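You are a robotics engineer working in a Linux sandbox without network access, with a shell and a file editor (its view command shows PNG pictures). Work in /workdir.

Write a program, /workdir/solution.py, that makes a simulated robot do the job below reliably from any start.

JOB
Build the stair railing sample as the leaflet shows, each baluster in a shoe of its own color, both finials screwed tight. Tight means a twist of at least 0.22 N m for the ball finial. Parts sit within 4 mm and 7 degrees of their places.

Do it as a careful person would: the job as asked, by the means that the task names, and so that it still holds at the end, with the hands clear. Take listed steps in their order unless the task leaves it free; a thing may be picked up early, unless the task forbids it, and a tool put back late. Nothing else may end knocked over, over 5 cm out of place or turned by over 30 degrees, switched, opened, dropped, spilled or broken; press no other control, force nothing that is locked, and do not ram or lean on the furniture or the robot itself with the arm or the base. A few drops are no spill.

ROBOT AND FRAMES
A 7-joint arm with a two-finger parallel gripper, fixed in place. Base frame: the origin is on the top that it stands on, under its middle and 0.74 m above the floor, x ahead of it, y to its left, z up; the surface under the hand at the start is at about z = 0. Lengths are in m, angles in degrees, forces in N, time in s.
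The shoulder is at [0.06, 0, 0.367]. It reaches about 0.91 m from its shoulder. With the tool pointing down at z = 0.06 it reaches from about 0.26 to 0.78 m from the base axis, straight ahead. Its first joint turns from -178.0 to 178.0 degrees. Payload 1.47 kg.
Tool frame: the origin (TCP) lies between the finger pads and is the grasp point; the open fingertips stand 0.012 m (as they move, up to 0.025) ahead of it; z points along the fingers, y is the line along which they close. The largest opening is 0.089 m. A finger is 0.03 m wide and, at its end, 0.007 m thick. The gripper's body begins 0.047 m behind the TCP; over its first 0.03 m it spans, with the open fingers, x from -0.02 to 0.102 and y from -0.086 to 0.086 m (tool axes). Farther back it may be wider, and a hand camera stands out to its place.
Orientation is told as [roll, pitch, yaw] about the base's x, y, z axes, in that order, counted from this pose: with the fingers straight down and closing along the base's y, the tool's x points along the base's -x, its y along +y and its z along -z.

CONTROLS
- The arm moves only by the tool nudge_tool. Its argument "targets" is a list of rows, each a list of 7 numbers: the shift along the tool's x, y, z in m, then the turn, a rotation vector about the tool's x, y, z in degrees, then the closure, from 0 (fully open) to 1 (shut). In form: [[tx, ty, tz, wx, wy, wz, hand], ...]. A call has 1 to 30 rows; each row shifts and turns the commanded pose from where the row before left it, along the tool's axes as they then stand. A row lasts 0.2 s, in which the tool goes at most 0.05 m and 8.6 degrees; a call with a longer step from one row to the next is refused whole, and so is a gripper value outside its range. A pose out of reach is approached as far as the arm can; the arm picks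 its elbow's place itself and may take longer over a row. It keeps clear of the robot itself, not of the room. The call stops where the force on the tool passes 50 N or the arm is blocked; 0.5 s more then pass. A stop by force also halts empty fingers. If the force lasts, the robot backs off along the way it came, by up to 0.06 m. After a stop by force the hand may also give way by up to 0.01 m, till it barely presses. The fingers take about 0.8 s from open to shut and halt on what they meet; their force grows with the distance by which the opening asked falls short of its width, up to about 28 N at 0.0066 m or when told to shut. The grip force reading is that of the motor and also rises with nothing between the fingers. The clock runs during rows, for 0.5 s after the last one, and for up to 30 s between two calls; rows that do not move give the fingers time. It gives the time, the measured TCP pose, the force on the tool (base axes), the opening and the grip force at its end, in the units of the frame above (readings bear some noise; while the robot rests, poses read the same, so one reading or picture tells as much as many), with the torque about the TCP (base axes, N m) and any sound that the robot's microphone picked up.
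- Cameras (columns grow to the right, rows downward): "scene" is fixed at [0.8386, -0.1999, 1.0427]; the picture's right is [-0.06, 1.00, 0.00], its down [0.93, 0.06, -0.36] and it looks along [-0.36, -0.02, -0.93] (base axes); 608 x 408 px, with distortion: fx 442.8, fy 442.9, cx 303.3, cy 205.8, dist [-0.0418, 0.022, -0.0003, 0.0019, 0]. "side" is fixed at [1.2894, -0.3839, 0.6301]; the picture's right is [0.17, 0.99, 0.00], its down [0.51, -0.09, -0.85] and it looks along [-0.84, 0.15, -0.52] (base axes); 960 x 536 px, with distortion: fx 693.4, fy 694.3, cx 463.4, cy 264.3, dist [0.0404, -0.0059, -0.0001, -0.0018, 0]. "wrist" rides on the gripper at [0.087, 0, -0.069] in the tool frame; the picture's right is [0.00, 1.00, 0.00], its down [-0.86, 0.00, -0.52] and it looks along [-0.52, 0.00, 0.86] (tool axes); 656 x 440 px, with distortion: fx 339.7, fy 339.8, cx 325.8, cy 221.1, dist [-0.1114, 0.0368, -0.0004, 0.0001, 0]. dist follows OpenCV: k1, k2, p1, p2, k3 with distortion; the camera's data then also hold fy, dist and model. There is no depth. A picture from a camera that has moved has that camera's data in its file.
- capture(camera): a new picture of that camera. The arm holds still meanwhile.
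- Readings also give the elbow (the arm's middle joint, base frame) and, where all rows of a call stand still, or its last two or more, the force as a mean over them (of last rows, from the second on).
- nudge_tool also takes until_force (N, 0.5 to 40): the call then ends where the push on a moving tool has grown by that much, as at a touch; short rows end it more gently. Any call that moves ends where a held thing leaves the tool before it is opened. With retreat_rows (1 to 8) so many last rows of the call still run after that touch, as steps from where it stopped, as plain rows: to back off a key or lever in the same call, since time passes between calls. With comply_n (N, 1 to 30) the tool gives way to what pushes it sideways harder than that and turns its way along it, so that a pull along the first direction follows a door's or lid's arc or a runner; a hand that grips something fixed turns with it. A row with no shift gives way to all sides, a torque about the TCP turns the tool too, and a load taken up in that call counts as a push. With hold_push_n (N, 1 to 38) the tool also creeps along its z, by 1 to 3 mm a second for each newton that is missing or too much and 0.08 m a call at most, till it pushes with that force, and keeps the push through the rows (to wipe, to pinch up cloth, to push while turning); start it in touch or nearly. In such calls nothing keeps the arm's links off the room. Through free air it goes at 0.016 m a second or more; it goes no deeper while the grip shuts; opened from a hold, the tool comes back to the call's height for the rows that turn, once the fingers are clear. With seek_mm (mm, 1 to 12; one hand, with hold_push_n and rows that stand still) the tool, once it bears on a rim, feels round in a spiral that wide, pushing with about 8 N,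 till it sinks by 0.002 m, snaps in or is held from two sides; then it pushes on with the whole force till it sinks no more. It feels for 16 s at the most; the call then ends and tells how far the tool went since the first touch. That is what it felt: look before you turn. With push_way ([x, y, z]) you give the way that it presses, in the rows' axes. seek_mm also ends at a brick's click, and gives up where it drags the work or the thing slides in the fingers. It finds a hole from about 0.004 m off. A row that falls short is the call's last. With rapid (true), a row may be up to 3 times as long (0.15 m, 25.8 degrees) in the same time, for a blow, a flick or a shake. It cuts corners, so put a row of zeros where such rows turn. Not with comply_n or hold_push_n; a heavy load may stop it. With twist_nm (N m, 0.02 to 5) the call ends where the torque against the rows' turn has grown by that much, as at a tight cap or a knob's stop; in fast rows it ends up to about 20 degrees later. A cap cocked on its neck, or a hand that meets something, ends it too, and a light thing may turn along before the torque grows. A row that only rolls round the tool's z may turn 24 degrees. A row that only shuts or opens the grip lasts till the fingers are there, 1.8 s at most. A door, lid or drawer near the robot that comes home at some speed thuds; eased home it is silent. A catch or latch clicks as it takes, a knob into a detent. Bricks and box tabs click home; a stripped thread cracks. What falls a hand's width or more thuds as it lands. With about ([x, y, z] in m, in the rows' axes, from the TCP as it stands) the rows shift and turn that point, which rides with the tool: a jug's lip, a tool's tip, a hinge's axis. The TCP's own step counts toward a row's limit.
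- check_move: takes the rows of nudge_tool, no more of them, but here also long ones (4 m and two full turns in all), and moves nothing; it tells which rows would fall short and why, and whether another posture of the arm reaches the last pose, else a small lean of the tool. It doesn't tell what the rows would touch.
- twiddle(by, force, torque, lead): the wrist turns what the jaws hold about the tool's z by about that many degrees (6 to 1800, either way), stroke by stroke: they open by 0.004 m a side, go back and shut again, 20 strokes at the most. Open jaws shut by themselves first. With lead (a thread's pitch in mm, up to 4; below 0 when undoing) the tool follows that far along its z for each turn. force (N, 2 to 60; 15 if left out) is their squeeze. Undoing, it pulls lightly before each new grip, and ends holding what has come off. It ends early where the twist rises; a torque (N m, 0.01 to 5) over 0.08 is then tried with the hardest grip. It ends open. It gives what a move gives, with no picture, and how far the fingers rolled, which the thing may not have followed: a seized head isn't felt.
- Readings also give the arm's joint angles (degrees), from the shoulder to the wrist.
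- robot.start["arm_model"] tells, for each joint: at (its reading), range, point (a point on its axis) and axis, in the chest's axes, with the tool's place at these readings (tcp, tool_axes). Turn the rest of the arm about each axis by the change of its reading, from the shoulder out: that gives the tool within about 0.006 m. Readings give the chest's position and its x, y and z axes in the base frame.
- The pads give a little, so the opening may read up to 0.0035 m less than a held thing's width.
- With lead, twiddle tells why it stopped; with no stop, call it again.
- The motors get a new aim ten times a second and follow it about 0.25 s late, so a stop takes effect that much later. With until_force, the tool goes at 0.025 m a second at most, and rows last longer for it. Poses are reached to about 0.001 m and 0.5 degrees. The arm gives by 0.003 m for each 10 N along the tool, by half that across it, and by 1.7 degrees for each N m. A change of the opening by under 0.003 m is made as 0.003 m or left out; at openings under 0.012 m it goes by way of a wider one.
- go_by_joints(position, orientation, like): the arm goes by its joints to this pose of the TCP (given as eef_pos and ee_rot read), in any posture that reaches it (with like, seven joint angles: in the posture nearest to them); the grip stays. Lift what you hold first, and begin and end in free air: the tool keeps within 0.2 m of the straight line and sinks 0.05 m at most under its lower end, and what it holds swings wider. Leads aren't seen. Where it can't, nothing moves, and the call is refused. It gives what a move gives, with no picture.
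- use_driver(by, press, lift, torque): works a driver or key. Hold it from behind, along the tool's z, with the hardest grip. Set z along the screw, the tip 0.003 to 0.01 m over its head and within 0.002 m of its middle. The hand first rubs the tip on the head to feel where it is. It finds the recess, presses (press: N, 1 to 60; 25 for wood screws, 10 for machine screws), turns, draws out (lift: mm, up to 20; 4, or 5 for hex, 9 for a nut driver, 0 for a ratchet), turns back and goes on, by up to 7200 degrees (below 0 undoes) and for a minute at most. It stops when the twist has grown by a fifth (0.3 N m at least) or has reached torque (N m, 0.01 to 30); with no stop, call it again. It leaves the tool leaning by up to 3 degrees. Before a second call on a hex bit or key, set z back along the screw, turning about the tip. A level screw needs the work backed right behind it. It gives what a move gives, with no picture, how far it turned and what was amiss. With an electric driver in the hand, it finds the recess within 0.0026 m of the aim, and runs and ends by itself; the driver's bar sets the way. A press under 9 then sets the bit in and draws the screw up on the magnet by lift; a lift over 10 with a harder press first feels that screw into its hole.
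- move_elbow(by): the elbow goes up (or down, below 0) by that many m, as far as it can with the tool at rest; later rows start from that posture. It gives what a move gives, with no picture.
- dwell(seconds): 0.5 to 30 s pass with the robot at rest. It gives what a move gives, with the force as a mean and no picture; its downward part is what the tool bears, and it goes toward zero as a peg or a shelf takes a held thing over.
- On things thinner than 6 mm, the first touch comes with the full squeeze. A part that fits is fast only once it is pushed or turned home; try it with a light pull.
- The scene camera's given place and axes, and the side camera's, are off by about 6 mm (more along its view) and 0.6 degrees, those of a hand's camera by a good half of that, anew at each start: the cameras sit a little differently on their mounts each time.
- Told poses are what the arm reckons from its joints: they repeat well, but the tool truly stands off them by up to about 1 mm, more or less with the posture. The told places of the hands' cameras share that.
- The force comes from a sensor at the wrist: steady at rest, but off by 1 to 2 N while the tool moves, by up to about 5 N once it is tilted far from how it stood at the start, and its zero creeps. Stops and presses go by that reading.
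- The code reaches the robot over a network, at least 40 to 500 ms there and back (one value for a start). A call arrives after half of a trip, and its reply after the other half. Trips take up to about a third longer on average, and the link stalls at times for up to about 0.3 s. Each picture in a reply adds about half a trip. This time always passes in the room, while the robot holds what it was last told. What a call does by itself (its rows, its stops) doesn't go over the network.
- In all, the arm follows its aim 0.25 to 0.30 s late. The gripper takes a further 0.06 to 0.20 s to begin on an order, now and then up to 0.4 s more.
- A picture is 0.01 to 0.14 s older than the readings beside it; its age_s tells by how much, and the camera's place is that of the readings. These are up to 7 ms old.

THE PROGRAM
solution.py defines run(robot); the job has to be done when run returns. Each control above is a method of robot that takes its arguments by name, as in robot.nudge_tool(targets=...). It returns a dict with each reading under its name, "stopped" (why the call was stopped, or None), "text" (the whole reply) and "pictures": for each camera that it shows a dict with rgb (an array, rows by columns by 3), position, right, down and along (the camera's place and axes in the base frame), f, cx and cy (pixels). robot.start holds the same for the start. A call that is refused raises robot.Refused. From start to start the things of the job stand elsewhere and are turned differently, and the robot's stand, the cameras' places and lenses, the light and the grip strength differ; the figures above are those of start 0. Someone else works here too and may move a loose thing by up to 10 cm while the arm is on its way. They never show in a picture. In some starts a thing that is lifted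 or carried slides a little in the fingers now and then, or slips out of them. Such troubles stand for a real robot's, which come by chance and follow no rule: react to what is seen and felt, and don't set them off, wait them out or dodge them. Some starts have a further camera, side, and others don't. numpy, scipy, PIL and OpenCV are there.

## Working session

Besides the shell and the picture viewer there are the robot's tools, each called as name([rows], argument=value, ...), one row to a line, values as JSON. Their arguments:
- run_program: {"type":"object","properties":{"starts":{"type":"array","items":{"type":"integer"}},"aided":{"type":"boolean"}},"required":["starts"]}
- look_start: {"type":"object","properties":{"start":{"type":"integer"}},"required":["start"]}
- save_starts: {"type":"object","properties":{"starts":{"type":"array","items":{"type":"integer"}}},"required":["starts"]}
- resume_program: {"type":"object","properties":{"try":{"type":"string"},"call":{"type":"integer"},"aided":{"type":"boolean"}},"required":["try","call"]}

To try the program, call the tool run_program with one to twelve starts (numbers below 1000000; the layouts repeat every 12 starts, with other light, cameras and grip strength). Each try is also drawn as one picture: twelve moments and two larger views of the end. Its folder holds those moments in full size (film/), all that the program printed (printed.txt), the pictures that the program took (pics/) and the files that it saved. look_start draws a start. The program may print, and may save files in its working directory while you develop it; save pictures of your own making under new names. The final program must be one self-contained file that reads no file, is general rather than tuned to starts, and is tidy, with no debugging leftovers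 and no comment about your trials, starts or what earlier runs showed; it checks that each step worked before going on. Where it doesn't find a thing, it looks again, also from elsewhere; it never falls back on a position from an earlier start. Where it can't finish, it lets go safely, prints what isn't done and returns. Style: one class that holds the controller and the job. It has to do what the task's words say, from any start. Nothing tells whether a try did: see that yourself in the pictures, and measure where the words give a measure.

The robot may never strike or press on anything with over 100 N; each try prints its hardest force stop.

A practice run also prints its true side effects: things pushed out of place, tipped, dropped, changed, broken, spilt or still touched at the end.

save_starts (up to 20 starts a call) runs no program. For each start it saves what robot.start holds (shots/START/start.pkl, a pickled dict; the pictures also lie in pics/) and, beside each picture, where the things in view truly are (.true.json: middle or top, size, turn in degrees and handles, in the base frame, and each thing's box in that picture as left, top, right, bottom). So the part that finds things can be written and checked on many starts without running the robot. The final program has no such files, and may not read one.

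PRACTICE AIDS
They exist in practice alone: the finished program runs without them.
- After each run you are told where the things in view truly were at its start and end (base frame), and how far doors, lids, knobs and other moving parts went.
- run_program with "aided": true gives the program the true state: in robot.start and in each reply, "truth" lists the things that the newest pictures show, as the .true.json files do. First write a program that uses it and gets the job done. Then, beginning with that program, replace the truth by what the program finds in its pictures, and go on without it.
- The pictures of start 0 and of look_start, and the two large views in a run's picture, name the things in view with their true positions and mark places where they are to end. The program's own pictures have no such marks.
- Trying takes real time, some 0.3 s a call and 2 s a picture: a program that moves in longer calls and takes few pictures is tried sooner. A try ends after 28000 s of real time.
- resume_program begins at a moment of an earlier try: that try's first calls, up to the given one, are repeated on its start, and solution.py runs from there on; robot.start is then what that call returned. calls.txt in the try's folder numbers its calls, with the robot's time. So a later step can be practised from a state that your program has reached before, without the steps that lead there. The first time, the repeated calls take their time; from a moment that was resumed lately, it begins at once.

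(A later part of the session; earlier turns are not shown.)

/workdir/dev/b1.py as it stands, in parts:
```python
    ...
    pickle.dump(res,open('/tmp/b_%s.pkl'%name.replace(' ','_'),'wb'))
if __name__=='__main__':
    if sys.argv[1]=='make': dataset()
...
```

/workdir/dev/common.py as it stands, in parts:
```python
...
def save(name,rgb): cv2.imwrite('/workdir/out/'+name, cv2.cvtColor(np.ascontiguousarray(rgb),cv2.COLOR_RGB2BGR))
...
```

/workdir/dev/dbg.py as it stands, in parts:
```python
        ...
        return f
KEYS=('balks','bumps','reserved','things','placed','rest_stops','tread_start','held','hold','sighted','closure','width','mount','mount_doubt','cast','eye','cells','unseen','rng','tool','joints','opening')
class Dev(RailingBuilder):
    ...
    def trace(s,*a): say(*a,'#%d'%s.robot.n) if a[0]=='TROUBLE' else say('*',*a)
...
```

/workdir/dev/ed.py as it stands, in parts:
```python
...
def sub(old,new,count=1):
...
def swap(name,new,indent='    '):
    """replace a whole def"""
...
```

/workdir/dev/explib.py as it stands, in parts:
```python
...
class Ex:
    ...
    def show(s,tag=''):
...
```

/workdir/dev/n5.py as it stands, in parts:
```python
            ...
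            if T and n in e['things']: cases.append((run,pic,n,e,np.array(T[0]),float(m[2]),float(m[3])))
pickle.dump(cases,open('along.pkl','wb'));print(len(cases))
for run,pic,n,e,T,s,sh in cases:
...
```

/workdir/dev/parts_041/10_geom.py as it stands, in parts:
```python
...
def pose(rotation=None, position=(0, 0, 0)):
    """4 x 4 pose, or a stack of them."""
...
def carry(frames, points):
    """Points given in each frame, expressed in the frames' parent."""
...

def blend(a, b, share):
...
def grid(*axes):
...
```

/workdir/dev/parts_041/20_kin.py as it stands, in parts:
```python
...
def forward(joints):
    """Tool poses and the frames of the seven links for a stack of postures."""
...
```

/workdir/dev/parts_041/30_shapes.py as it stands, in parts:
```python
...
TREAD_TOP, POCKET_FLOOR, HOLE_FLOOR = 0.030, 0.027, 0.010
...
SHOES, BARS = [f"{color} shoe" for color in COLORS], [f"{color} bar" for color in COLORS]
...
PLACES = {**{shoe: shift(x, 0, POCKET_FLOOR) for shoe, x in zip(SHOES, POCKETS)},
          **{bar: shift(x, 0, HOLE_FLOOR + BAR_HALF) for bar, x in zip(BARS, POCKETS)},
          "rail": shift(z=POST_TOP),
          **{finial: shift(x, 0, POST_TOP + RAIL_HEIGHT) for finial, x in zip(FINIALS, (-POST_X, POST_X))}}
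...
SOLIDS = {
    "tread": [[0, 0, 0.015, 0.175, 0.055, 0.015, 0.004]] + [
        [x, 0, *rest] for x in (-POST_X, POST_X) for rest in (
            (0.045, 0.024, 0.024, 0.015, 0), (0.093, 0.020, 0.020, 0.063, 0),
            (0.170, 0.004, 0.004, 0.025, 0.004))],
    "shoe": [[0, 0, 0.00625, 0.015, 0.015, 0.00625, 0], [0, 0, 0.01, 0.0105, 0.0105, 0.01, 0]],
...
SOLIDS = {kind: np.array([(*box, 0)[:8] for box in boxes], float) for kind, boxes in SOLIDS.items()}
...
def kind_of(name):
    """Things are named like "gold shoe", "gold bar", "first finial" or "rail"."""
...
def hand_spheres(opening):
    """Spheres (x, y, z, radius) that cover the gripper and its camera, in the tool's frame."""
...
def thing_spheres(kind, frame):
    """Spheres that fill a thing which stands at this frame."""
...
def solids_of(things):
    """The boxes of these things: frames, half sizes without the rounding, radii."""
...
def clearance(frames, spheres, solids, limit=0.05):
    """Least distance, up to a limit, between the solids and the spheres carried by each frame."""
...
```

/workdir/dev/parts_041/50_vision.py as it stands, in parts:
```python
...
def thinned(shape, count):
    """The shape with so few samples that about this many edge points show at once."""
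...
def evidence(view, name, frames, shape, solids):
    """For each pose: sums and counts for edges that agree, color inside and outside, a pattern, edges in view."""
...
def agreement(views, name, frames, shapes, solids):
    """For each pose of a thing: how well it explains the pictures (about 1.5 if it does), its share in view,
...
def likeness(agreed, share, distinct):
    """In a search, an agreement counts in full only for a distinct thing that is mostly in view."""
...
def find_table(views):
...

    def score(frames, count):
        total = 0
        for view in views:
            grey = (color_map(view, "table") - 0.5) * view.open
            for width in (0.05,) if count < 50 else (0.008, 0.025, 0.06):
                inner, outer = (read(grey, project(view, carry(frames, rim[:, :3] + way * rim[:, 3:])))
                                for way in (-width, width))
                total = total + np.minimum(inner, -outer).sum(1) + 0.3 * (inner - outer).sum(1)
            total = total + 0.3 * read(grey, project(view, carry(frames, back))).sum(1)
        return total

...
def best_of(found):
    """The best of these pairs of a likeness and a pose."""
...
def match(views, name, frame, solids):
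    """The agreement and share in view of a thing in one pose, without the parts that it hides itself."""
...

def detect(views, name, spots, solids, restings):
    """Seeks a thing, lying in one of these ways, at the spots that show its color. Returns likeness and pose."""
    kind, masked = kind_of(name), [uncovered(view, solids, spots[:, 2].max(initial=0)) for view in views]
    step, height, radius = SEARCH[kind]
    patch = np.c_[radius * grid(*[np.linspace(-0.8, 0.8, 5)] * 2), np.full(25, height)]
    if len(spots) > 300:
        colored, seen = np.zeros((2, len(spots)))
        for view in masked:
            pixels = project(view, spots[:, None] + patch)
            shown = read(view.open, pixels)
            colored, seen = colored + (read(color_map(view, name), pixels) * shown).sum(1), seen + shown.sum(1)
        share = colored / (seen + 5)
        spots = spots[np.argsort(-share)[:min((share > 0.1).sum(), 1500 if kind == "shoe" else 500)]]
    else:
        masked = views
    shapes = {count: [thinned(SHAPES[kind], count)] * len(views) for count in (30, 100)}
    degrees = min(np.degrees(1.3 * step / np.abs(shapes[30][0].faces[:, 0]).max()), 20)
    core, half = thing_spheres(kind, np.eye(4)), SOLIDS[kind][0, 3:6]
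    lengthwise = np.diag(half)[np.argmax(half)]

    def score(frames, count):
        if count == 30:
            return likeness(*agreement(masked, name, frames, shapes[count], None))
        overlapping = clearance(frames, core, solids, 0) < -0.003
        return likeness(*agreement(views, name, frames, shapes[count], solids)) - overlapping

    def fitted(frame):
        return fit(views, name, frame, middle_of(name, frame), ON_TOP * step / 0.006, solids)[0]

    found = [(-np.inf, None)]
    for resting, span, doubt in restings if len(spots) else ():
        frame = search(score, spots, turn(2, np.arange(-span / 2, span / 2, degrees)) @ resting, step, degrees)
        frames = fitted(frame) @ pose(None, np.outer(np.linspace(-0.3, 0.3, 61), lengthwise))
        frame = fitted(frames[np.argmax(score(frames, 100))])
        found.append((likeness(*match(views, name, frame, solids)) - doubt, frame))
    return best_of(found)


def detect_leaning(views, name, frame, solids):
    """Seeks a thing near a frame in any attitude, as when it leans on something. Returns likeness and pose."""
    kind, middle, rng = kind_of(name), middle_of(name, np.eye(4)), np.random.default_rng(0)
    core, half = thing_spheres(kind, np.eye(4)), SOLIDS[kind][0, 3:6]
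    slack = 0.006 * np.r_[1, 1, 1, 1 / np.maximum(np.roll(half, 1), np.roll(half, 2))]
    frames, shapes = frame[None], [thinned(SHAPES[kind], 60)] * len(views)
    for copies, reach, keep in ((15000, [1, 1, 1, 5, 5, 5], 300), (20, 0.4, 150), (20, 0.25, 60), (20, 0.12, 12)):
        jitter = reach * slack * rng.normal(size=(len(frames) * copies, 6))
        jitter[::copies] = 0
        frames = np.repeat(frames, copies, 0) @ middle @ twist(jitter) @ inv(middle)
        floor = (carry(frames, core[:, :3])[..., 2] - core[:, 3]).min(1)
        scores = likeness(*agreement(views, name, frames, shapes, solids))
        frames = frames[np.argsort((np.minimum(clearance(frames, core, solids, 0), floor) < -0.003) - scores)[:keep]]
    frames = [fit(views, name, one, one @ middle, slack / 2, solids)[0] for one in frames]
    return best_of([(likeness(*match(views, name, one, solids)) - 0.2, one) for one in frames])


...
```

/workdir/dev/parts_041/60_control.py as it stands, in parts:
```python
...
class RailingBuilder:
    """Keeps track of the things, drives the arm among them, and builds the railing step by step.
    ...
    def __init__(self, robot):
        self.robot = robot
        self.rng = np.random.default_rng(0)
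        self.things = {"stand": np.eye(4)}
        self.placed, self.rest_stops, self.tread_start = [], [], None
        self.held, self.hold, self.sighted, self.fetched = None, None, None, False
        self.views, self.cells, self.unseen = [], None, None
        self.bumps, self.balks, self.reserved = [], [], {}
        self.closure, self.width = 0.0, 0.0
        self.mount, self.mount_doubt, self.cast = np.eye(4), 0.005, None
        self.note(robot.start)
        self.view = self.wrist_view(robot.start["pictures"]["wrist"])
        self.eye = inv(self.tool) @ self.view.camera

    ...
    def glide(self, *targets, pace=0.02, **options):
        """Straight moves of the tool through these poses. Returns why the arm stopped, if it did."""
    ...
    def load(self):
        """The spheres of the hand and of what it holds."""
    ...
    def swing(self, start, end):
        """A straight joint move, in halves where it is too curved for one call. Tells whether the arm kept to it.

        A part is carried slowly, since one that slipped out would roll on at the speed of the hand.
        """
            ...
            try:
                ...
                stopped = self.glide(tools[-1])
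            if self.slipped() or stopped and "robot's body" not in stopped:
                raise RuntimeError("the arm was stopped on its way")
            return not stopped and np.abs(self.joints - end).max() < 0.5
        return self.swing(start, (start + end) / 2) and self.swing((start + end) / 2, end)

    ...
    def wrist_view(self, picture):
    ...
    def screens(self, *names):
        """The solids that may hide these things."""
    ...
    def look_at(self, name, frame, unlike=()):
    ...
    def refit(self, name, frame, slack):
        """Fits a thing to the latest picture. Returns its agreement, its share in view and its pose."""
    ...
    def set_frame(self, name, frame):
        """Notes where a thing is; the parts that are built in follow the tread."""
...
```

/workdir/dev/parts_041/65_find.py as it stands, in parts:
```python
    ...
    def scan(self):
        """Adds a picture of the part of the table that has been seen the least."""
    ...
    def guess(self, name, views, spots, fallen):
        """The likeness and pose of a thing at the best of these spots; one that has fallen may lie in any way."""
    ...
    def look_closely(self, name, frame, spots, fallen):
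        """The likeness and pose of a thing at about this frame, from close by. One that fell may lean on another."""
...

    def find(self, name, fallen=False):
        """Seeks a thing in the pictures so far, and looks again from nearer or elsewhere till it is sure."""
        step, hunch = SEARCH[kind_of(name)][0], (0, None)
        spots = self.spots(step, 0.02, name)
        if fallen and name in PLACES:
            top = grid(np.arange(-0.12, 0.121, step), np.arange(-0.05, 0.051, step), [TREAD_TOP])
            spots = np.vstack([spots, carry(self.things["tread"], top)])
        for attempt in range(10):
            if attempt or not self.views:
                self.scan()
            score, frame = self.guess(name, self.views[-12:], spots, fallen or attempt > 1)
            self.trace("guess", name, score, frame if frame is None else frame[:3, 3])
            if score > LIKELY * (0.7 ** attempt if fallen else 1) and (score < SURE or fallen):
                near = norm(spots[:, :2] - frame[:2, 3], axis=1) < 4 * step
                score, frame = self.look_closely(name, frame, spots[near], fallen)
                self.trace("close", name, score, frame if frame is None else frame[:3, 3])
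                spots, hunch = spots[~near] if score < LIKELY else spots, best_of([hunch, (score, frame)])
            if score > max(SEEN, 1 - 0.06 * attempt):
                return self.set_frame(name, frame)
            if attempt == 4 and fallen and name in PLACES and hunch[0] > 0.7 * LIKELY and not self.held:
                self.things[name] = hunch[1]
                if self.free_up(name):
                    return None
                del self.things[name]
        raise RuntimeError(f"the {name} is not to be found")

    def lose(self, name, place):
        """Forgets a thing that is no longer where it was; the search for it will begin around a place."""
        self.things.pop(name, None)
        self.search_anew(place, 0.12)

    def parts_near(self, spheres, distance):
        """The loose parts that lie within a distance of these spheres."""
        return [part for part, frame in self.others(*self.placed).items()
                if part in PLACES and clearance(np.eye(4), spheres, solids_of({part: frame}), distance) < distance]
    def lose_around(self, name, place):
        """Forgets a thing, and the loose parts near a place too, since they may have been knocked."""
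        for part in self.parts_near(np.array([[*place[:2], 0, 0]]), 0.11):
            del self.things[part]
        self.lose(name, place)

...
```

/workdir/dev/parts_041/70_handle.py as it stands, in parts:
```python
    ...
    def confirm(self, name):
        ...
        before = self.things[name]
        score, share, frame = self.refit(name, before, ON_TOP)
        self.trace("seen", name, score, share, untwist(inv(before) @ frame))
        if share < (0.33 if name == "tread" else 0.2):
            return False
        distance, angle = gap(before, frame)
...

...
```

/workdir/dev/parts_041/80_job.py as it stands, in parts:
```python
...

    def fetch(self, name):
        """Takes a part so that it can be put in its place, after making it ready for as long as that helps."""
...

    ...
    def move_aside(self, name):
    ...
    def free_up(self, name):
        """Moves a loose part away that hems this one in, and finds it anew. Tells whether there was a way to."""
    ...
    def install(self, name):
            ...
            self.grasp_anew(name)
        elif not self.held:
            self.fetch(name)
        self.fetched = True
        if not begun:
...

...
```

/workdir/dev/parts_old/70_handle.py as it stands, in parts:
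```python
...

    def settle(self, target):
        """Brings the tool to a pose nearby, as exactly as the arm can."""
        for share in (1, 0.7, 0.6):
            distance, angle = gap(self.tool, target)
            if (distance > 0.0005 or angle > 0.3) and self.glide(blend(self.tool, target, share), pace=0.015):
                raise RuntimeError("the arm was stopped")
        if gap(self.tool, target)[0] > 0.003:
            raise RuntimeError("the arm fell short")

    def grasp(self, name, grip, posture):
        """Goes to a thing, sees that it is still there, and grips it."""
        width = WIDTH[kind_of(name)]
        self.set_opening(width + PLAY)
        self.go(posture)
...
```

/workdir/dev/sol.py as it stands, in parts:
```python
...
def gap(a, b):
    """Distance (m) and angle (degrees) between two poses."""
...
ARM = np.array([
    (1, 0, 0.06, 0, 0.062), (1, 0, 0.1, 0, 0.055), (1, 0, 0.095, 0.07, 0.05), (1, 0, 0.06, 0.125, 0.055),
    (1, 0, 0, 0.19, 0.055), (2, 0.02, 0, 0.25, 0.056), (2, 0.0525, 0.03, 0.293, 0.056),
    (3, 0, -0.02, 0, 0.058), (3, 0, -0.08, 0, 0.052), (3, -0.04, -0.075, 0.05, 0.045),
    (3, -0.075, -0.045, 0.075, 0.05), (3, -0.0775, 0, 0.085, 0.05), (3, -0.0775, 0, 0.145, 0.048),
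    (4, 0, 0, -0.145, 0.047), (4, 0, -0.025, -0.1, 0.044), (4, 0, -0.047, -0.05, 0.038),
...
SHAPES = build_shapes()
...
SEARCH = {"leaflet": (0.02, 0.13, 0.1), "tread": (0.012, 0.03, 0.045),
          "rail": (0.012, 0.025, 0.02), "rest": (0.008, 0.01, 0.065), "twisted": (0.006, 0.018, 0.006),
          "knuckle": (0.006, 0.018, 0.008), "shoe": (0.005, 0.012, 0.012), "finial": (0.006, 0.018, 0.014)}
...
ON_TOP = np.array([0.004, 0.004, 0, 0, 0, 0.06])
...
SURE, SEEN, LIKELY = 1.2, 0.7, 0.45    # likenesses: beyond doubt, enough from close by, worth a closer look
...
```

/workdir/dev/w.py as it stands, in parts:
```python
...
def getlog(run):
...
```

```bash
cd /workdir/dev; cat > n6.py <<'E'
from w import *
import pickle,types
import matplotlib
E
python3 n6.py 2>&1 | tail -1; cat > n6.py <<'E'
from w import *
import pickle,types
cases=pickle.load(open('along.pkl','rb'))
b=RailingBuilder(types.SimpleNamespace(start=load(0)))
def setup(e):
    b.things,b.held,b.hold,b.mount,b.cast,b.mount_doubt=dict(e['things']),e['held'],e['hold'],e['mount'],e['cast'],.002
    b.tool,b.joints,b.opening=e['tool'],e['joints'],e['opening'];b.view=b.wrist_view({**e['p'],'rgb':cv2.imdecode(e['p']['rgb'],1)})
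if __name__=='__main__':
  panels={}
  for run,pic,n,e,T,s,sh in cases:
    setup(e);ax=2 if 'bar' in n else 0;F=b.refit(n,b.things[n],ON_TOP)[2]
    d=carry(inv(F),T[None])[0][ax];xs=np.arange(-.08,.0801,.001)
    fr=F@pose(None,np.outer(xs+d,np.eye(3)[ax]))
    a,share,dist=agreement([b.view],n,fr,[thinned(SHAPES[kind_of(n)],300)],b.screens(n))
    im=panels.setdefault(n,np.full((300,500,3),255,np.uint8))
    cv2.polylines(im,[np.int32(np.c_[250+xs*3000,60-(a-a[78:83].max())*300])],False,tuple(np.random.randint(0,200,3).tolist()));cv2.putText(im,n,(5,20),0,.6,(0,0,0));cv2.line(im,(0,60),(500,60),(200,200,200))
  p=list(panels.values());save('a.png',np.vstack([np.hstack(p[:3]),np.hstack(p[3:])]))
E
OMP_NUM_THREADS=1 python3 n6.py
```

```text
ModuleNotFoundError: No module named 'matplotlib'
```

View /workdir/out/a.png

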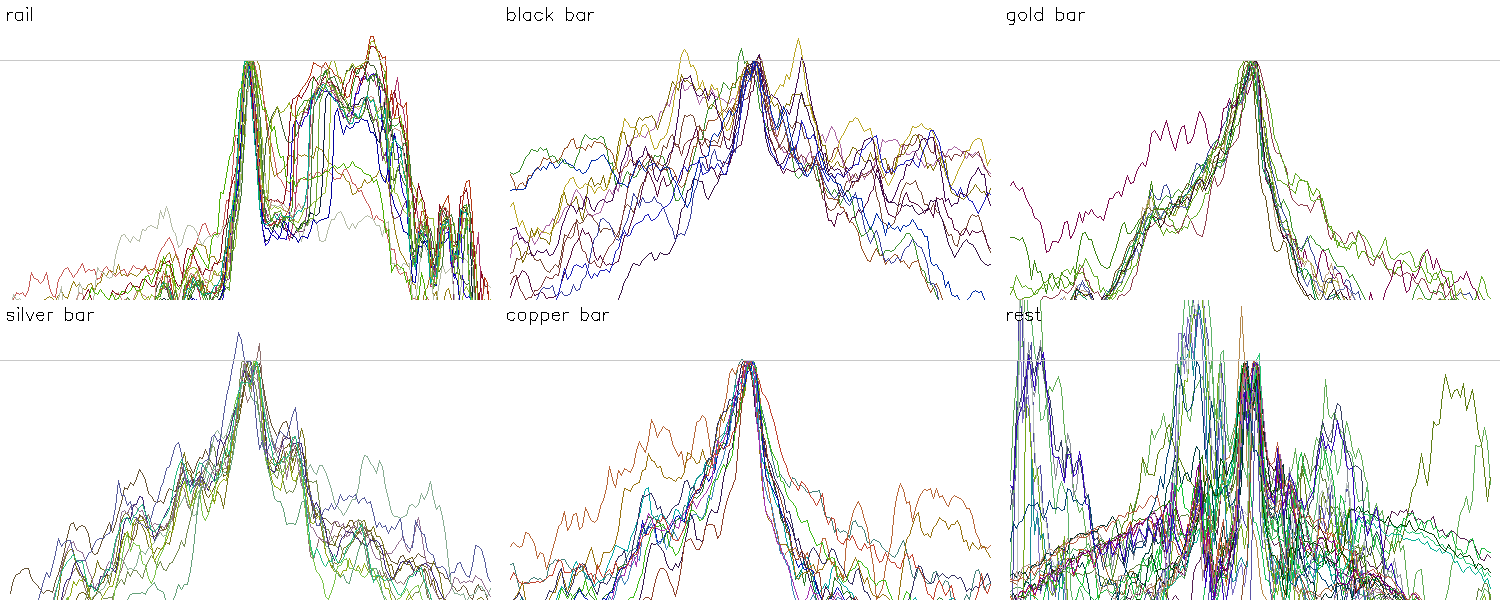

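```bash
cd /workdir/dev; cat > n7.py <<'E'
from n6 import *
panels={};res={}
for run,pic,n,e,T,s,sh in cases:
    setup(e);ax=2 if 'bar' in n else 0;F=b.refit(n,b.things[n],ON_TOP)[2]
    d=carry(inv(F),T[None])[0][ax];xs=np.arange(-.08,.0801,.001)
    fr=F@pose(None,np.outer(xs+d,np.eye(3)[ax]))
    ev=evidence(b.view,n,fr,SHAPES[kind_of(n)],b.screens(n))
    a=(ev[0,0]-.25*ev[0,1])/ev[4,1]
    a=a/a[78:83].max()
    res.setdefault(n,[]).append(round(float(a[np.abs(xs)>.005].max()),2))
    im=panels.setdefault(n,np.full((300,500,3),255,np.uint8))
    cv2.polylines(im,[np.int32(np.c_[250+xs*3000,60-(a-1)*240])],False,tuple(np.random.randint(0,200,3).tolist()));cv2.putText(im,n,(5,20),0,.6,(0,0,0));cv2.line(im,(0,60),(500,60),(200,200,200))
p=list(panels.values());save('a.png',np.vstack([np.hstack(p[:3]),np.hstack(p[3:])]))
for n,r in res.items(): print(n,sorted(r)[::-1][:10])
E
OMP_NUM_THREADS=1 python3 n7.py
```

```text
rail [0.69, 0.62, 0.57, 0.5, 0.5, 0.5, 0.48, 0.47, 0.45, 0.45]
black bar [24.71, 14.72, 8.94, 8.14, 0.8, 0.77, 0.21, 0.11, -0.03, -0.35]
gold bar [0.53, 0.51, 0.49, 0.48, 0.47, 0.43, 0.42, 0.39, 0.34, 0.3]
silver bar [0.85, 0.69, 0.66, 0.65, 0.51, 0.49, 0.48, 0.45, 0.34, 0.32]
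copper bar [0.52, 0.52, 0.47, 0.45, 0.44, 0.44, 0.41, 0.41, 0.37, 0.35]
rest [1.05, 0.99, 0.99, 0.97, 0.94, 0.92, 0.91, 0.9, 0.9, 0.86]
```

View /workdir/out/a.png

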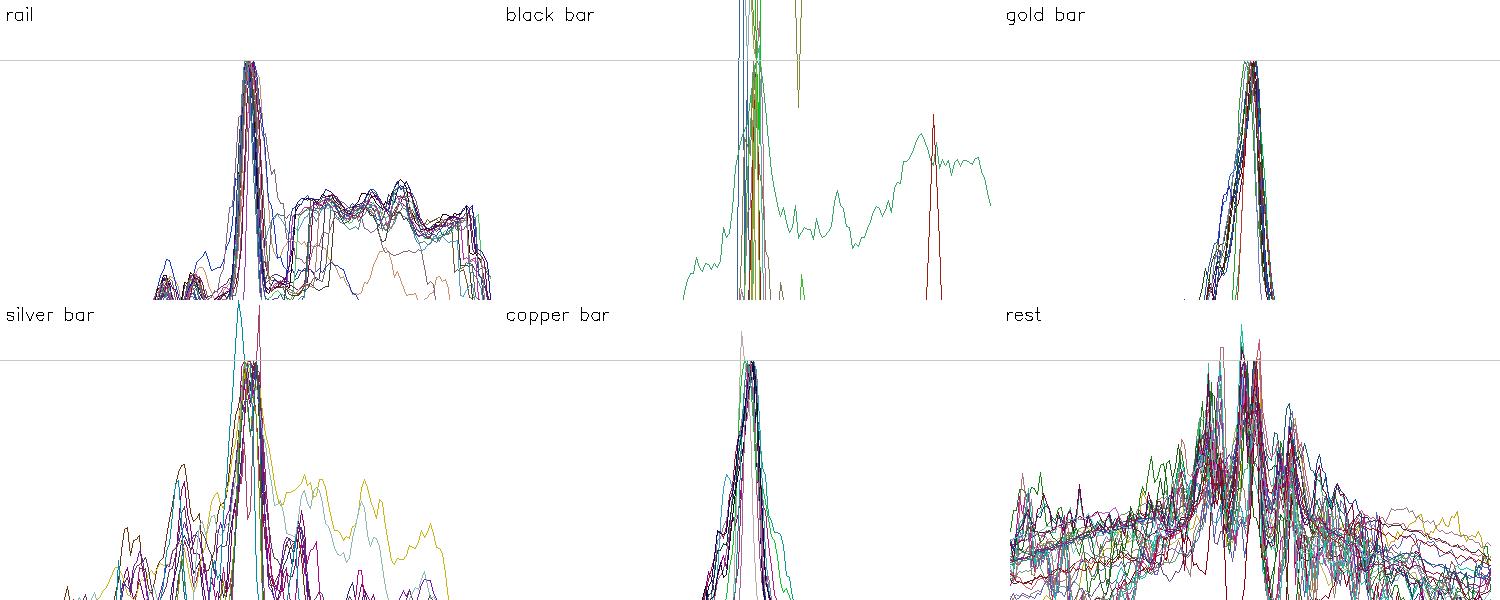

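```bash
cd /workdir/dev; cat ed.py; cat > e_a.py <<'E'
from ed import *
sub('''def detect(views, name, spots, solids, restings):''','''def lengthwise(views, name, frame, solids):
    """A thing's pose after sliding it along its length to where the most of its edges and color show."""
    shape, half = thinned(SHAPES[kind_of(name)], 200), SOLIDS[kind_of(name)][0, 3:6]
    frames = frame @ pose(None, np.outer(np.linspace(-0.6, 0.6, 141), np.diag(half)[np.argmax(half)]))
    edges, color = sum(evidence(view, name, frames, shape, solids) for view in views)[:2]
    return frames[np.argmax(edges[0] - 0.15 * edges[1] + color[0] - 0.5 * color[1])]


def overlapping(name, frames, solids):
    """Whether a thing in each of these poses would take up room that others have."""
    return clearance(frames, thing_spheres(kind_of(name), np.eye(4)), solids, 0) < -0.003


def detect(views, name, spots, solids, restings):''')
sub('''    core, half = thing_spheres(kind, np.eye(4)), SOLIDS[kind][0, 3:6]
    lengthwise = np.diag(half)[np.argmax(half)]

    def score''','''
    def score''')
sub('''        overlapping = clearance(frames, core, solids, 0) < -0.003
        return likeness(*agreement(views, name, frames, shapes[count], solids)) - overlapping
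''','''        return likeness(*agreement(views, name, frames, shapes[count], solids)) - overlapping(name, frames, solids)
''')
sub('''        frames = fitted(frame) @ pose(None, np.outer(np.linspace(-0.3, 0.3, 61), lengthwise))
        frame = fitted(frames[np.argmax(score(frames, 100))])
        found.append((likeness(*match(views, name, frame, solids)) - doubt, frame))
''','''        frame = fitted(lengthwise(views, name, fitted(frame), solids))
        doubt += name in PLACES and overlapping(name, frame, solids)
        found.append((likeness(*match(views, name, frame, solids)) - doubt, frame))
''')
sub('''        frames = frames[np.argsort((np.minimum(clearance(frames, core, solids, 0), floor) < -0.003) - scores)[:keep]]
''','''        frames = frames[np.argsort((overlapping(name, frames, solids) | (floor < -0.003)) - scores)[:keep]]
''')
sub('''    return best_of([(likeness(*match(views, name, one, solids)) - 0.2, one) for one in frames])
''','''    doubts = 0.2 + (clearance(np.array(frames), core, solids, 0) < -0.006)
    return best_of([(likeness(*match(views, name, one, solids)) - doubt, one) for one, doubt in zip(frames, doubts)])
''')
E
python3 e_a.py; sh build.sh; cat parts/30_shapes.py | sed -n 1,200p | grep -nE "def |SOLIDS|SMALL" ; cat > n7.py <<'E'
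from n6 import *
res={}
rng=np.random.default_rng(0)
for run,pic,n,e,T,s,sh in cases:
    setup(e);ax=2 if 'bar' in n else 0
    for k,off in enumerate((0,rng.uniform(.01,.04)*rng.choice([-1,1])*(2 if n=='rail' else 1))):
        F=b.refit(n,b.things[n]@pose(None,off*np.eye(3)[ax]),ON_TOP)[2]
        F=lengthwise([b.view],n,F,b.screens(n))
        res.setdefault((n,k),[]).append(int(abs(carry(inv(F),T[None])[0][ax]*1000)))
for n,r in res.items(): print(n,len(r),sorted(r)[::-1][:10])
E
OMP_NUM_THREADS=1 python3 n7.py; ls v*.py; head -20 v9.py
```

```text
import glob
def sub(old,new,count=1):
    hits=[p for p in glob.glob('/workdir/dev/parts/*.py') if old in open(p).read()]
    assert len(hits)==1,(len(hits),old[:70])
    s=open(hits[0]).read();assert count==0 or s.count(old)==count,(s.count(old),old[:70]);open(hits[0],'w').write(s.replace(old,new))
def swap(name,new,indent='    '):
    """replace a whole def"""
    import re
    hits=[p for p in glob.glob('/workdir/dev/parts/*.py') if '\n'+indent+'def '+name+'(' in open(p).read()]
    assert len(hits)==1,(hits,name)
    s=open(hits[0]).read();i=s.index('\n'+indent+'def '+name+'(')+1
    m=re.search(r'\n+(?= {0,%d}[^ \n])'%len(indent),s[i:]);j=i+m.start() if m else len(s.rstrip('\n'))
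    open(hits[0],'w').write(s[:i]+new.strip('\n')+s[j:] if new else s[:i].rstrip('\n')+s[j:])
16:SMALL = SHOES + FINIALS    # these bounce or roll far when they fall
25:SOLIDS = {
44:SOLIDS = {kind: np.array([(*box, 0)[:8] for box in boxes], float) for kind, boxes in SOLIDS.items()}
64:def kind_of(name):
72:def variants(name, frames):
77:def fingertip(opening):
82:def hand_spheres(opening):
96:def thing_spheres(kind, frame):
99:    for box in SOLIDS[kind]:
106:def solids_of(things):
108:    frames = np.array([frame for name, frame in things.items() for _ in SOLIDS[kind_of(name)]])
109:    boxes = np.vstack([SOLIDS[kind_of(name)] for name in things])
113:def from_edge(table, points):
118:def box_distance(points, frame, half, radius):
125:def clearance(frames, spheres, solids, limit=0.05):
139:def arm_clearance(links, things, load):
('rail', 0) 19 [1, 1, 1, 1, 1, 1, 1, 1, 1, 0]
('rail', 1) 19 [1, 1, 1, 1, 1, 1, 1, 0, 0, 0]
('black bar', 0) 13 [3, 3, 2, 2, 2, 2, 1, 1, 1, 1]
('black bar', 1) 13 [3, 2, 2, 2, 2, 1, 1, 1, 1, 0]
('gold bar', 0) 13 [1, 1, 1, 1, 1, 1, 1, 1, 0, 0]
('gold bar', 1) 13 [1, 1, 1, 1, 1, 1, 1, 1, 0, 0]
('silver bar', 0) 13 [3, 3, 2, 2, 2, 2, 2, 1, 1, 1]
('silver bar', 1) 13 [11, 3, 2, 2, 2, 2, 2, 2, 1, 1]
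('copper bar', 0) 13 [2, 1, 1, 1, 0, 0, 0, 0, 0, 0]
('copper bar', 1) 13 [2, 2, 2, 1, 1, 1, 1, 0, 0, 0]
('rest', 0) 34 [2, 2, 2, 2, 2, 2, 2, 2, 2, 2]
('rest', 1) 34 [2, 2, 2, 2, 2, 2, 2, 2, 2, 2]
v1.py
v2.py
v3.py
v4.py
v5.py
v6.py
v7.py
v8.py
v9.py
from v6 import *
def one(s):
    b,L=builder(s);W=world_from_truth(layout(s),1);b.mount,b.cast=pickle.load(open(f'/tmp/cal{s}.pkl','rb'));b.mount_doubt=.002
    V=views_of(b,L[1:10]);tb=b.things['table'];b.things['tread']=W['tread'];b.things['leaflet']=W['leaflet']
    f=lambda F:'%d,%d,%.1f'%(*(inv(W['table'])@F)[:2,3]*1000,heading(inv(W['table'])@F))
    t1=find_table(V+[start_view(load(s),'scene')]);t2=fit(V,'table',t1,t1,[.02,.02,0,0,0,.03],b.screens(),reaches=(20,12,7,4,2,2))[0]
    o='%2d table %s | %s | %s'%(s,f(tb),f(t1),f(t2))
    lf=L[1]['things']['leaflet'];l2=fit(V,'leaflet',lf,lf,[.02,.02,0,0,0,.05],b.screens('leaflet'),reaches=(20,12,7,4,2,2))[0]
    o+=' leaflet %d,%d -> %d,%d'%(*err('leaflet',lf,W['leaflet']),*err('leaflet',l2,W['leaflet']))
    del b.things['tread']
    for k in (0,12,24,36):
        v=start_view(load(s+k),'scene');sc,F=detect([v],'tread',b.spots(.012,.05),b.screens(),[(turn(2,heading(tb)),180,0)]);o+=' | %.2f %d,%d'%(sc,*err('tread',F,W['tread']))
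    return o
if __name__=='__main__':
    cv2.setNumThreads(1)
    for r in Pool(2).imap(one,[0,1,2,3,4,5,6,8,9,10,11]): print(r,flush=True)
```

```bash
cd /workdir/dev; sed -n 22,44p parts/30_shapes.py; sed -n 96,137p parts/30_shapes.py
```

```text
          **{finial: shift(x, 0, POST_TOP + RAIL_HEIGHT) for finial, x in zip(FINIALS, (-POST_X, POST_X))}}

# Rounded boxes in each thing's frame: middle, half sizes, radius of the edges[, degrees of slope].
SOLIDS = {
    "tread": [[0, 0, 0.015, 0.175, 0.055, 0.015, 0.004]] + [
        [x, 0, *rest] for x in (-POST_X, POST_X) for rest in (
            (0.045, 0.024, 0.024, 0.015, 0), (0.093, 0.020, 0.020, 0.063, 0),
            (0.170, 0.004, 0.004, 0.025, 0.004))],
    "shoe": [[0, 0, 0.00625, 0.015, 0.015, 0.00625, 0], [0, 0, 0.01, 0.0105, 0.0105, 0.01, 0]],
    "twisted": [[0, 0, 0, 0.006, 0.006, BAR_HALF, 0], [0, 0, 0, 0.0085, 0.0085, 0.042, 0.008]],
    "knuckle": [[0, 0, 0, 0.006, 0.006, BAR_HALF, 0], [0, 0, 0, 0.0115, 0.0115, 0.021, 0.006]],
    "rail": [[0, 0, 0.014, 0.170, 0.024, 0.014, 0.005]],
    "finial": [[0, 0, BALL_CENTRE] + [BALL_RADIUS] * 4, [0, 0, 0.006, 0.017, 0.017, 0.006, 0.006]],
    "rest": [[0, y, 0.006, 0.1, 0.007, 0.006, 0] for y in (-0.055, 0.055)] + [
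        [x, 0, 0.002, 0.006, 0.055, 0.002, 0] for x in (-0.05, 0.05)],
    "leaflet": [[0, -0.011, 0.1235, 0.215, 0.155, 0.028, 0, LEAFLET_SLOPE], [0, 0.05, 0.09, 0.215, 0.05, 0.09, 0]],
    "finger": [[0, 0.0035, -0.02, 0.0155, 0.0035, 0.02, 0]],
    "table": [[0, 0, -0.5, 3, 3, 0.5, 0], [0, 0.85, 0.5, 3, 0.5, 2, 0],
              [1.12, 0, 0, 0.5, 1, 0.11, 0], [1.15, 0.25, 0, 0.5, 0.15, 0.3, 0]],
    "stand": [[0, 0.04, 0.087, 0.14, 0.18, 0.014, 0], [0, 0.04, 0.03, 0.11, 0.11, 0.16, 0.11],
              [0.06, 0, 0.2, 0.066, 0.066, 0.16, 0.06], [-0.1, 0.18, 0.5, 0.04, 0.04, 0.45, 0.04]],
}
SOLIDS = {kind: np.array([(*box, 0)[:8] for box in boxes], float) for kind, boxes in SOLIDS.items()}
def thing_spheres(kind, frame):
    """Spheres that fill a thing which stands at this frame."""
    spheres = []
    for box in SOLIDS[kind]:
        radius = box[3:6].min()
        middles = grid(*[np.linspace(radius - h, h - radius, int(np.ceil(h / radius - 0.05))) for h in box[3:6]])
        spheres.append(np.c_[carry(frame, middles + box[:3]), np.full(len(middles), radius)])
    return np.vstack(spheres)


def solids_of(things):
    """The boxes of these things: frames, half sizes without the rounding, radii."""
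    frames = np.array([frame for name, frame in things.items() for _ in SOLIDS[kind_of(name)]])
    boxes = np.vstack([SOLIDS[kind_of(name)] for name in things])
    return frames @ pose(None, boxes[:, :3]) @ turn(0, boxes[:, 7]), boxes[:, 3:6] - boxes[:, 6:7], boxes[:, 6]


def from_edge(table, points):
    """How far each point lies inside the table's edges."""
    return (TABLE_HALF - np.abs(carry(inv(table), points)[..., :2])).min(-1)


def box_distance(points, frame, half, radius):
    outside = np.abs((points - frame[:3, 3]) @ frame[:3, :3]) - half
    x, y, z = outside[..., 0], outside[..., 1], outside[..., 2]
    inside = np.minimum(np.maximum(np.maximum(x, y), z), 0)
    return np.sqrt(np.maximum(x, 0) ** 2 + np.maximum(y, 0) ** 2 + np.maximum(z, 0) ** 2) + inside - radius


def clearance(frames, spheres, solids, limit=0.05):
    """Least distance, up to a limit, between the solids and the spheres carried by each frame."""
    flat = frames.reshape(-1, 4, 4)
    middle = (spheres[:, :3].min(0) + spheres[:, :3].max(0)) / 2
    extent = (norm(spheres[:, :3] - middle, axis=1) + spheres[:, 3]).max()
    middles, points = carry(flat, middle[None])[:, 0], carry(flat, spheres[:, :3])
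    least = np.full(len(flat), limit)
    for box in zip(*solids):
        near = (box_distance(middles, *box) - extent < least) & (least > -0.01)
        if near.any():
            least[near] = np.minimum(least[near], (box_distance(points[near], *box) - spheres[:, 3]).min(1))
    return least.reshape(frames.shape[:-2])
```

```bash
cd /workdir/dev; grep -n "self.tread_start, path" parts_0*/70_handle.py | cut -c1-160; sed -n 45,62p parts/30_shapes.py; sed -n 139,160p parts/30_shapes.py; cat > e_b.py <<'E'
from ed import *
swap('find','''
    def find(self, name, fallen=False):
        """Seeks a thing in the pictures so far, and looks again from nearer or elsewhere till it is sure.

        A doubtful find is taken only after other places have been searched in vain.
        """
        step, best = SEARCH[kind_of(name)][0], (0, None)
        spots = self.spots(step, 0.02, name)
        if fallen and name in PLACES:
            top = grid(np.arange(-0.12, 0.121, step), np.arange(-0.05, 0.051, step), [TREAD_TOP])
            spots = np.vstack([spots, carry(self.things["tread"], top)])
        if name in self.last_seen:
            self.views.append(self.look_at(name, self.last_seen.pop(name)))
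        due = np.zeros(len(spots))
        for attempt in range(10):
            if attempt or not self.views:
                self.scan()
            score, frame = self.guess(name, self.views[-12:], spots[due <= attempt], fallen or attempt > 1)
            self.trace("guess", name, score, frame if frame is None else frame[:3, 3])
            if score > LIKELY * (0.7 ** attempt if fallen else 1) and (score < SURE or fallen):
                near = norm(spots[:, :2] - frame[:2, 3], axis=1) < 4 * step
                score, frame = self.look_closely(name, frame, spots[near], fallen)
                self.trace("close", name, score, frame if frame is None else frame[:3, 3])
                due[near] = attempt + 3 if score > LIKELY else np.inf
            best = best_of([best, (score, frame)])
            if best[0] > max(SEEN, 1.15 - 0.06 * attempt):
                return self.set_frame(name, best[1])
            if attempt == 5 and fallen and name in PLACES and 0.7 * LIKELY < best[0] < SEEN and not self.held:
                self.things[name] = best[1]
                if self.free_up(name):
                    return None
                del self.things[name]
        raise RuntimeError(f"the {name} is not to be found")
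''')
sub('''            del self.things[part]
        self.lose(name, place)''','''            self.last_seen[part] = self.things.pop(part)
        self.lose(name, place)''')
sub('''        self.views, self.cells, self.unseen = [], None, None
''','''        self.views, self.cells, self.unseen, self.last_seen = [], None, None, {}
''')
sub('''        score, share, frame = self.refit(name, before, ON_TOP)
        self.trace("seen"''','''        score, share, frame = self.refit(name, before, ON_TOP)
        if name in (*BARS, "rail", "rest") and before[2, 3] < TREAD_TOP:
            score, share, frame = self.refit(name, lengthwise([self.view], name, frame, self.screens(name)), ON_TOP)
        self.trace("seen"''')
swap('settle','''
    def settle(self, target):
        """Brings the tool to a pose nearby, as exactly as the arm can."""
        for share in (1, 0.7, 0.6):
            distance, angle = gap(self.tool, target)
            care = {"until_force": 10} if distance > 0.005 else {}
            if (distance > 0.0005 or angle > 0.3) and self.glide(blend(self.tool, target, share), pace=0.015, **care):
                self.lose_around(None, self.tool[:3, 3])
                raise RuntimeError("the arm was stopped")
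        if gap(self.tool, target)[0] > 0.003:
            self.balks.append(self.joints)
            raise RuntimeError("the arm fell short")
''')
sub('''not in stopped:
                raise RuntimeError("the arm was stopped on its way")''','''not in stopped:
                self.lose_around(None, self.tool[:3, 3])
                raise RuntimeError("the arm was stopped on its way")''')
sub('''    def fetch(self, name):''','''    def clear_tread(self, name):
        """Moves other loose parts away that have come to lie on the tread near a part's place."""
        place = self.things["tread"] @ PLACES[name]
        for part in self.parts_near(thing_spheres(kind_of(name), place), 0.06):
            if part != name and self.things[part][2, 3] > TREAD_TOP - 0.005 and not self.move_aside(part):
                self.lose(part, place[:3, 3])
                raise RuntimeError(f"the {part} lies in the way")

    def fetch(self, name):''')
sub('''        elif not self.held:
            self.fetch(name)''','''        elif not self.held:
            self.clear_tread(name)
            self.fetch(name)''')
E
python3 e_b.py; sh build.sh; sed -i "s/^KEYS=('balks',/KEYS=('last_seen','balks',/" dbg.py
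cat > /workdir/solution.py <<'E'
import sys;sys.path.insert(0,'/workdir/dev')
from dbg import *
def run(robot):
    print(robot.start['text'][:1000].replace('\n',' | '))
    b=Dev(robot);b.closure=1.0
    print(robot.check_move(targets=[[0,0,.01,0,0,0,1]]*6)['text'][:600])
    for k in range(2):
        r=robot.nudge_tool(targets=[[0,0,.01,0,0,0,1],[0,0,0,0,0,0,1]]);print(r['text'][:900].replace('\n',' | '))
E
```

```text
parts_025/70_handle.py:307:        paths = paths[[np.less(gap(self.tread_start, path[-1]), [0.044, 25]).all() for path in paths]]
parts_031/70_handle.py:327:        paths = paths[[np.less(gap(self.tread_start, path[-1]), [0.044, 25]).all() for path in paths]]
parts_039/70_handle.py:364:        paths = paths[[np.less(gap(self.tread_start, path[-1]), [0.043, 25]).all() for path in paths]]
parts_041/70_handle.py:376:        paths = paths[[np.less(gap(self.tread_start, path[-1]), [0.043, 25]).all() for path in paths]]

# The turns under which a thing looks the same.
QUARTERS = turn(2, [0, 90, 180, 270])
SYMMETRIES = {"shoe": QUARTERS, "rail": turn(2, [0, 180]), "finial": turn(2, np.arange(0, 360, 15)),
              "twisted": np.concatenate([QUARTERS, turn(0, 180) @ QUARTERS])}
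SYMMETRIES["knuckle"], SYMMETRIES["rest"] = SYMMETRIES["twisted"], SYMMETRIES["rail"]

# Spheres that cover the arm: link, middle, radius.
ARM = np.array([
    (1, 0, 0.06, 0, 0.062), (1, 0, 0.1, 0, 0.055), (1, 0, 0.095, 0.07, 0.05), (1, 0, 0.06, 0.125, 0.055),
    (1, 0, 0, 0.19, 0.055), (2, 0.02, 0, 0.25, 0.056), (2, 0.0525, 0.03, 0.293, 0.056),
    (3, 0, -0.02, 0, 0.058), (3, 0, -0.08, 0, 0.052), (3, -0.04, -0.075, 0.05, 0.045),
    (3, -0.075, -0.045, 0.075, 0.05), (3, -0.0775, 0, 0.085, 0.05), (3, -0.0775, 0, 0.145, 0.048),
    (4, 0, 0, -0.145, 0.047), (4, 0, -0.025, -0.1, 0.044), (4, 0, -0.047, -0.05, 0.038),
    (4, 0, -0.042, 0, 0.046), (5, 0, 0.025, 0, 0.048), (5, -0.04, 0.025, 0, 0.048),
    (5, -0.076, 0.02, -0.01, 0.048), (5, -0.076, 0, 0, 0.046), (5, -0.076, 0, 0.045, 0.046)])
FULL_OPENING = 0.0887

def arm_clearance(links, things, load):
    """Least distance of the arm from the things, from itself, and from the hand with its load."""
    room = {name: frame for name, frame in things.items() if name != "stand"}
    pole = [part[-1:] for part in solids_of({"stand": things["stand"]})]
    spheres = [ARM[ARM[:, 0] == link, 1:] for link in range(6)]
    spheres.append(load[(load[:, 3] > 0.0055) | (load[:, 3] == 0)] * [-1, -1, 1, 1])
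    least = np.inf
    for link in range(1, 6):
        for solids in (solids_of(room), pole) if link < 3 else (solids_of(things),):
            least = np.minimum(least, clearance(links[link], spheres[link], solids))
    middles = [carry(link, one[:, :3]) for link, one in zip(links, spheres)]
    for inner, outer in ((1, 4), (1, 5), (1, 6), (2, 6), (3, 6), (4, 6)):
        for middle, radius in zip(np.moveaxis(middles[inner], -2, 0), spheres[inner][:, 3] - 0.012 * (inner == 4)):
            span = middles[outer] - middle[..., None, :]
            least = np.minimum(least, (np.sqrt(dot(span, span)) - spheres[outer][:, 3]).min(-1) - radius)
    return least
```

resume_program(try="041_start94", call=313)

```text
start 94: the program ran to its end; ended at 494 s after 4 calls; force stops 0; side effects: shoe is still touched; picture: runs/045_start94/film.png
truly, at the start (base frame, m): black baluster shoe middle [0.296, -0.251, 0.01], turned -6.0 degrees; black twisted baluster middle [-0.139, -0.448, 0.018], turned 12.0 degrees; gold baluster shoe middle [0.375, -0.049, 0.01], turned -101.0 degrees; gold knuckle baluster middle [-0.19, -0.459, 0.018], turned 12.0 degrees; silver baluster shoe middle [0.288, 0.078, 0.01], turned -78.0 degrees; silver twisted baluster middle [-0.241, -0.47, 0.018], turned 12.0 degrees; copper baluster shoe middle [0.379, -0.14, 0.01], turned -27.0 degrees; copper knuckle baluster middle [-0.089, -0.437, 0.018], turned 12.0 degrees; oak handrail middle [0.163, -0.291, 0.014], turned 51.0 degrees; ball finial middle [0.182, 0.061, 0.018], turned -90.0 degrees; ball finial middle [0.367, 0.055, 0.018], turned -147.0 degrees; stair tread middle [0.082, -0.181, 0.098], turned 49.0 degrees
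truly, at the end (base frame, m): black baluster shoe middle [0.053, -0.237, 0.037], turned 30.0 degrees; black twisted baluster middle [-0.139, -0.448, 0.018], turned 12.0 degrees; gold baluster shoe middle [0.101, -0.209, 0.037], turned -150.0 degrees; gold knuckle baluster middle [-0.19, -0.459, 0.018], turned 12.0 degrees; silver baluster shoe middle [0.149, -0.181, 0.037], turned -150.0 degrees; silver twisted baluster middle [-0.241, -0.47, 0.018], turned 12.0 degrees; copper baluster shoe middle [0.183, -0.16, 0.111], turned -59.0 degrees; copper knuckle baluster middle [-0.089, -0.437, 0.018], turned 12.0 degrees; oak handrail middle [0.163, -0.353, 0.014], turned 58.0 degrees; ball finial middle [0.182, 0.061, 0.018], turned -90.0 degrees; ball finial middle [0.367, 0.055, 0.018], turned -147.0 degrees; stair tread middle [0.125, -0.194, 0.098], turned 30.0 degrees
time_s: 492.2 | eef_pos: [0.1832, -0.1597, 0.1339] | ee_rot: [0.0, -15.9, 30.8] | contact_force: [-0.6, 0.3, -1.2] | moment: [-0.03, -0.09, -0.02] | opening: 0.0301 | finger_force: 27.8 | joint angles: [107.3, 28.2, -165.6, 179.8, 41.6, 35.3, 53.2] | elbow: [0.0448, 0.0931, 0.649] | out of reach, approached as far as the arm can: row 1 (row 1: the arm would meet the robot's body; short by 0.015 m and 0.0 degrees) | joints allow a turn about the tool's z of: [0.0, -20.0] | chest position: [0.0, 0.0, 0.367] | chest axes: [[1.0, 0.0, 0.0], [0.0, 1.0, 0.0], [0.0, 0.0, 1.0]]
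would fall short: row 1, 2, 3, 4, 5, 6 (row 1: the arm would meet the robot's body; short by 0.01 m and 0.0 degrees; another posture of the arm reaches the last pose)
time_s: 493.2 | eef_pos: [0.1832, -0.1597, 0.1339] | ee_rot: [0.0, -15.9, 30.8] | contact_force: [-0.5, 0.3, -1.2] | moment: [-0.03, -0.08, -0.02] | opening: 0.0301 | finger_force: 27.5 | joint angles: [107.3, 28.2, -165.6, 179.8, 41.6, 35.3, 53.2] | elbow: [0.0448, 0.0931, 0.649] | out of reach, approached as far as the arm can: row 1 (row 1: the arm would meet the robot's body; short by 0.01 m and 0.0 degrees) | joints allow a turn about the tool's z of: [0.0, -20.0] | chest position: [0.0, 0.0, 0.367] | chest axes: [[1.0, 0.0, 0.0], [0.0, 1.0, 0.0], [0.0, 0.0, 1.0]]
time_s: 494.1 | eef_pos: [0.1832, -0.1597, 0.1339] | ee_rot: [0.0, -15.9, 30.8] | contact_force: [-0.5, 0.3, -1.3] | moment: [-0.02, -0.09, -0.02] | opening: 0.0301 | finger_force: 28.4 | joint angles: [107.3, 28.2, -165.6, 179.8, 41.6, 35.3, 53.2] | elbow: [0.0448, 0.0931, 0.649] | out of reach, approached as far as the arm can: row 1 (row 1: the arm would meet the robot's body; short by 0.01 m and 0.0 degrees) | joints allow a turn about the tool's z of: [0.0, -20.0] | chest position: [0.0, 0.0, 0.367] | chest axes: [[1.0, 0.0, 0.0], [0.0, 1.0, 0.0], [0.0, 0.0, 1.0]]
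```

```bash
cd /workdir/dev; grep -h "robot's body" ../runs/0[2-4]*/log.txt | wc -l;  grep -l "robot's body" ../runs/0[2-4]*/log.txt | tr '\n' ' '; cat > n8.py <<'E'
from w import *
import glob,os
def pairs(q,load):
    links=forward(q)[1];spheres=[ARM[ARM[:,0]==l,1:] for l in range(6)];spheres.append(load[(load[:,3]>.0055)]*[-1,-1,1,1])
    mid=[carry(l,o[:,:3]) for l,o in zip(links,spheres)];out=[]
    st=solids_of({'stand':np.eye(4)})
    for l in (3,4,5,6): out.append(clearance(links[l],spheres[l],[p[2:3] for p in st],.2))
    for l in (5,6): out.append(clearance(links[l],spheres[l],[p[0:1] for p in st],.2))
    for i,o in ((1,4),(1,5),(1,6),(2,6)):
        out.append((norm(mid[o][...,None,:,:]-mid[i][...,:,None,:],axis=-1)-spheres[o][:,3]-spheres[i][:,3,None]).min((-1,-2)))
    return np.array(out).T*1000
print('col3 col4 col5 col6 pl5 pl6 14 15 16 26')
q=np.radians([107.3,28.2,-165.6,179.8,41.6,35.3,53.2]);print(pairs(q,hand_spheres(.03)).round(0))
Q=[]
for d in sorted(glob.glob('/workdir/runs/0[234]*')):
    if int(d.split('start')[1])%12 in (10,4,9,2): Q+=[e['joints'] for e in list.__iter__(getlog(os.path.basename(d))) if 'joints' in e]
Q=np.array(Q);P=pairs(Q,hand_spheres(.03));print(len(Q));print(np.sort(P,0)[[0,2,5,10,20]].round(0));print(np.sort(np.degrees(Q[:,3]))[::-1][[0,2,5,10,20,40]])
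E
OMP_NUM_THREADS=1 python3 n8.py
```

```text
44
../runs/022_start19/log.txt ../runs/023_start10/log.txt ../runs/023_start13/log.txt ../runs/025_start32/log.txt ../runs/028_start35/log.txt ../runs/031_start58/log.txt ../runs/034_start58/log.txt col3 col4 col5 col6 pl5 pl6 14 15 16 26
[153.  28.  64.  69. 186.  47.  17.  77. 115. 318.]
2667
[[105.  16.  66.  12.  25.   8.  10.  -8. -21. 121.]
 [111.  19.  72.  30.  56.  12.  18.  18.  25. 131.]
 [121.  29.  77.  32. 105.  13.  23.  27.  35. 134.]
 [128.  31.  81.  44. 116.  23.  27.  35.  47. 143.]
 [133.  38.  84.  57. 128.  28.  32.  51.  62. 157.]]
[179.6 174.4 174.3 173.8 172.5 164. ]
```

```bash
cd /workdir; grep -rhiE "fall short|all rows|within reach|reachable" runs/*/printed.txt runs/*/log.txt 2>/dev/null | cut -c1-140 | sed -E 's/[0-9.]+/N/g' | sort | uniq -c | sort -rn | head -8; grep -l check_move dev/*.py runs/*/solution.py | head
```

```text
      1 would fall short: row N, N, N, N, N, N (row N: the arm would meet the robot's body; short by N m and N degrees; another posture of the 
dev/dbg.py
runs/005_start10/solution.py
runs/006_start10/solution.py
runs/014_start2/solution.py
runs/045_start94/solution.py
```

```bash
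cd /workdir; grep -h -A3 check_move runs/005_start10/solution.py runs/014_start2/solution.py | cut -c1-220; head -c 500 runs/005_start10/printed.txt; grep -rh "robot's body" runs/03*/log.txt | cut -c1-220 | head -5
```

```text
        r=robot.check_move(targets=[[float(x) for x in list(C[:3,:3].T@(T[:3,3]-C[:3,3]))+list(np.degrees(w))]+[e.hand]]);print('check',T[:3,3],r['text'])
    e.grip(1)
    c=np.array([.082,-.181,0]);u=Rz(49)@[1,0,0];v=Rz(49)@[0,1,0]
    p=c-u*.215
--
    print(robot.check_move(targets=[[*map(float,untwist(inv(b.tool)@forward(q1)[0])*[1,1,1,57.3,57.3,57.3]),1.]])['text'][:400])
    for f in (1,.9,.75,.5,.25,.1):
        if go(q0+f*(q1-q0)): break
    for f in (1.3,1.15,1.05,1): go(q0+f*(q1-q0))
AttributeError: 'NoneType' object has no attribute 'degrees'

The above exception was the direct cause of the following exception:

Traceback (most recent call last):
  File "solution.py", line 20, in run
    T=pose(down(-131-10),p+[0,0,.3]);q=e.arm.ik(T,e.q);print(np.degrees(q).rou     TEXT out of reach, approached as far as the arm can: row 11 (row 11: the arm would meet the robot's body; short by 0.003 m and 0.0 degrees)
```

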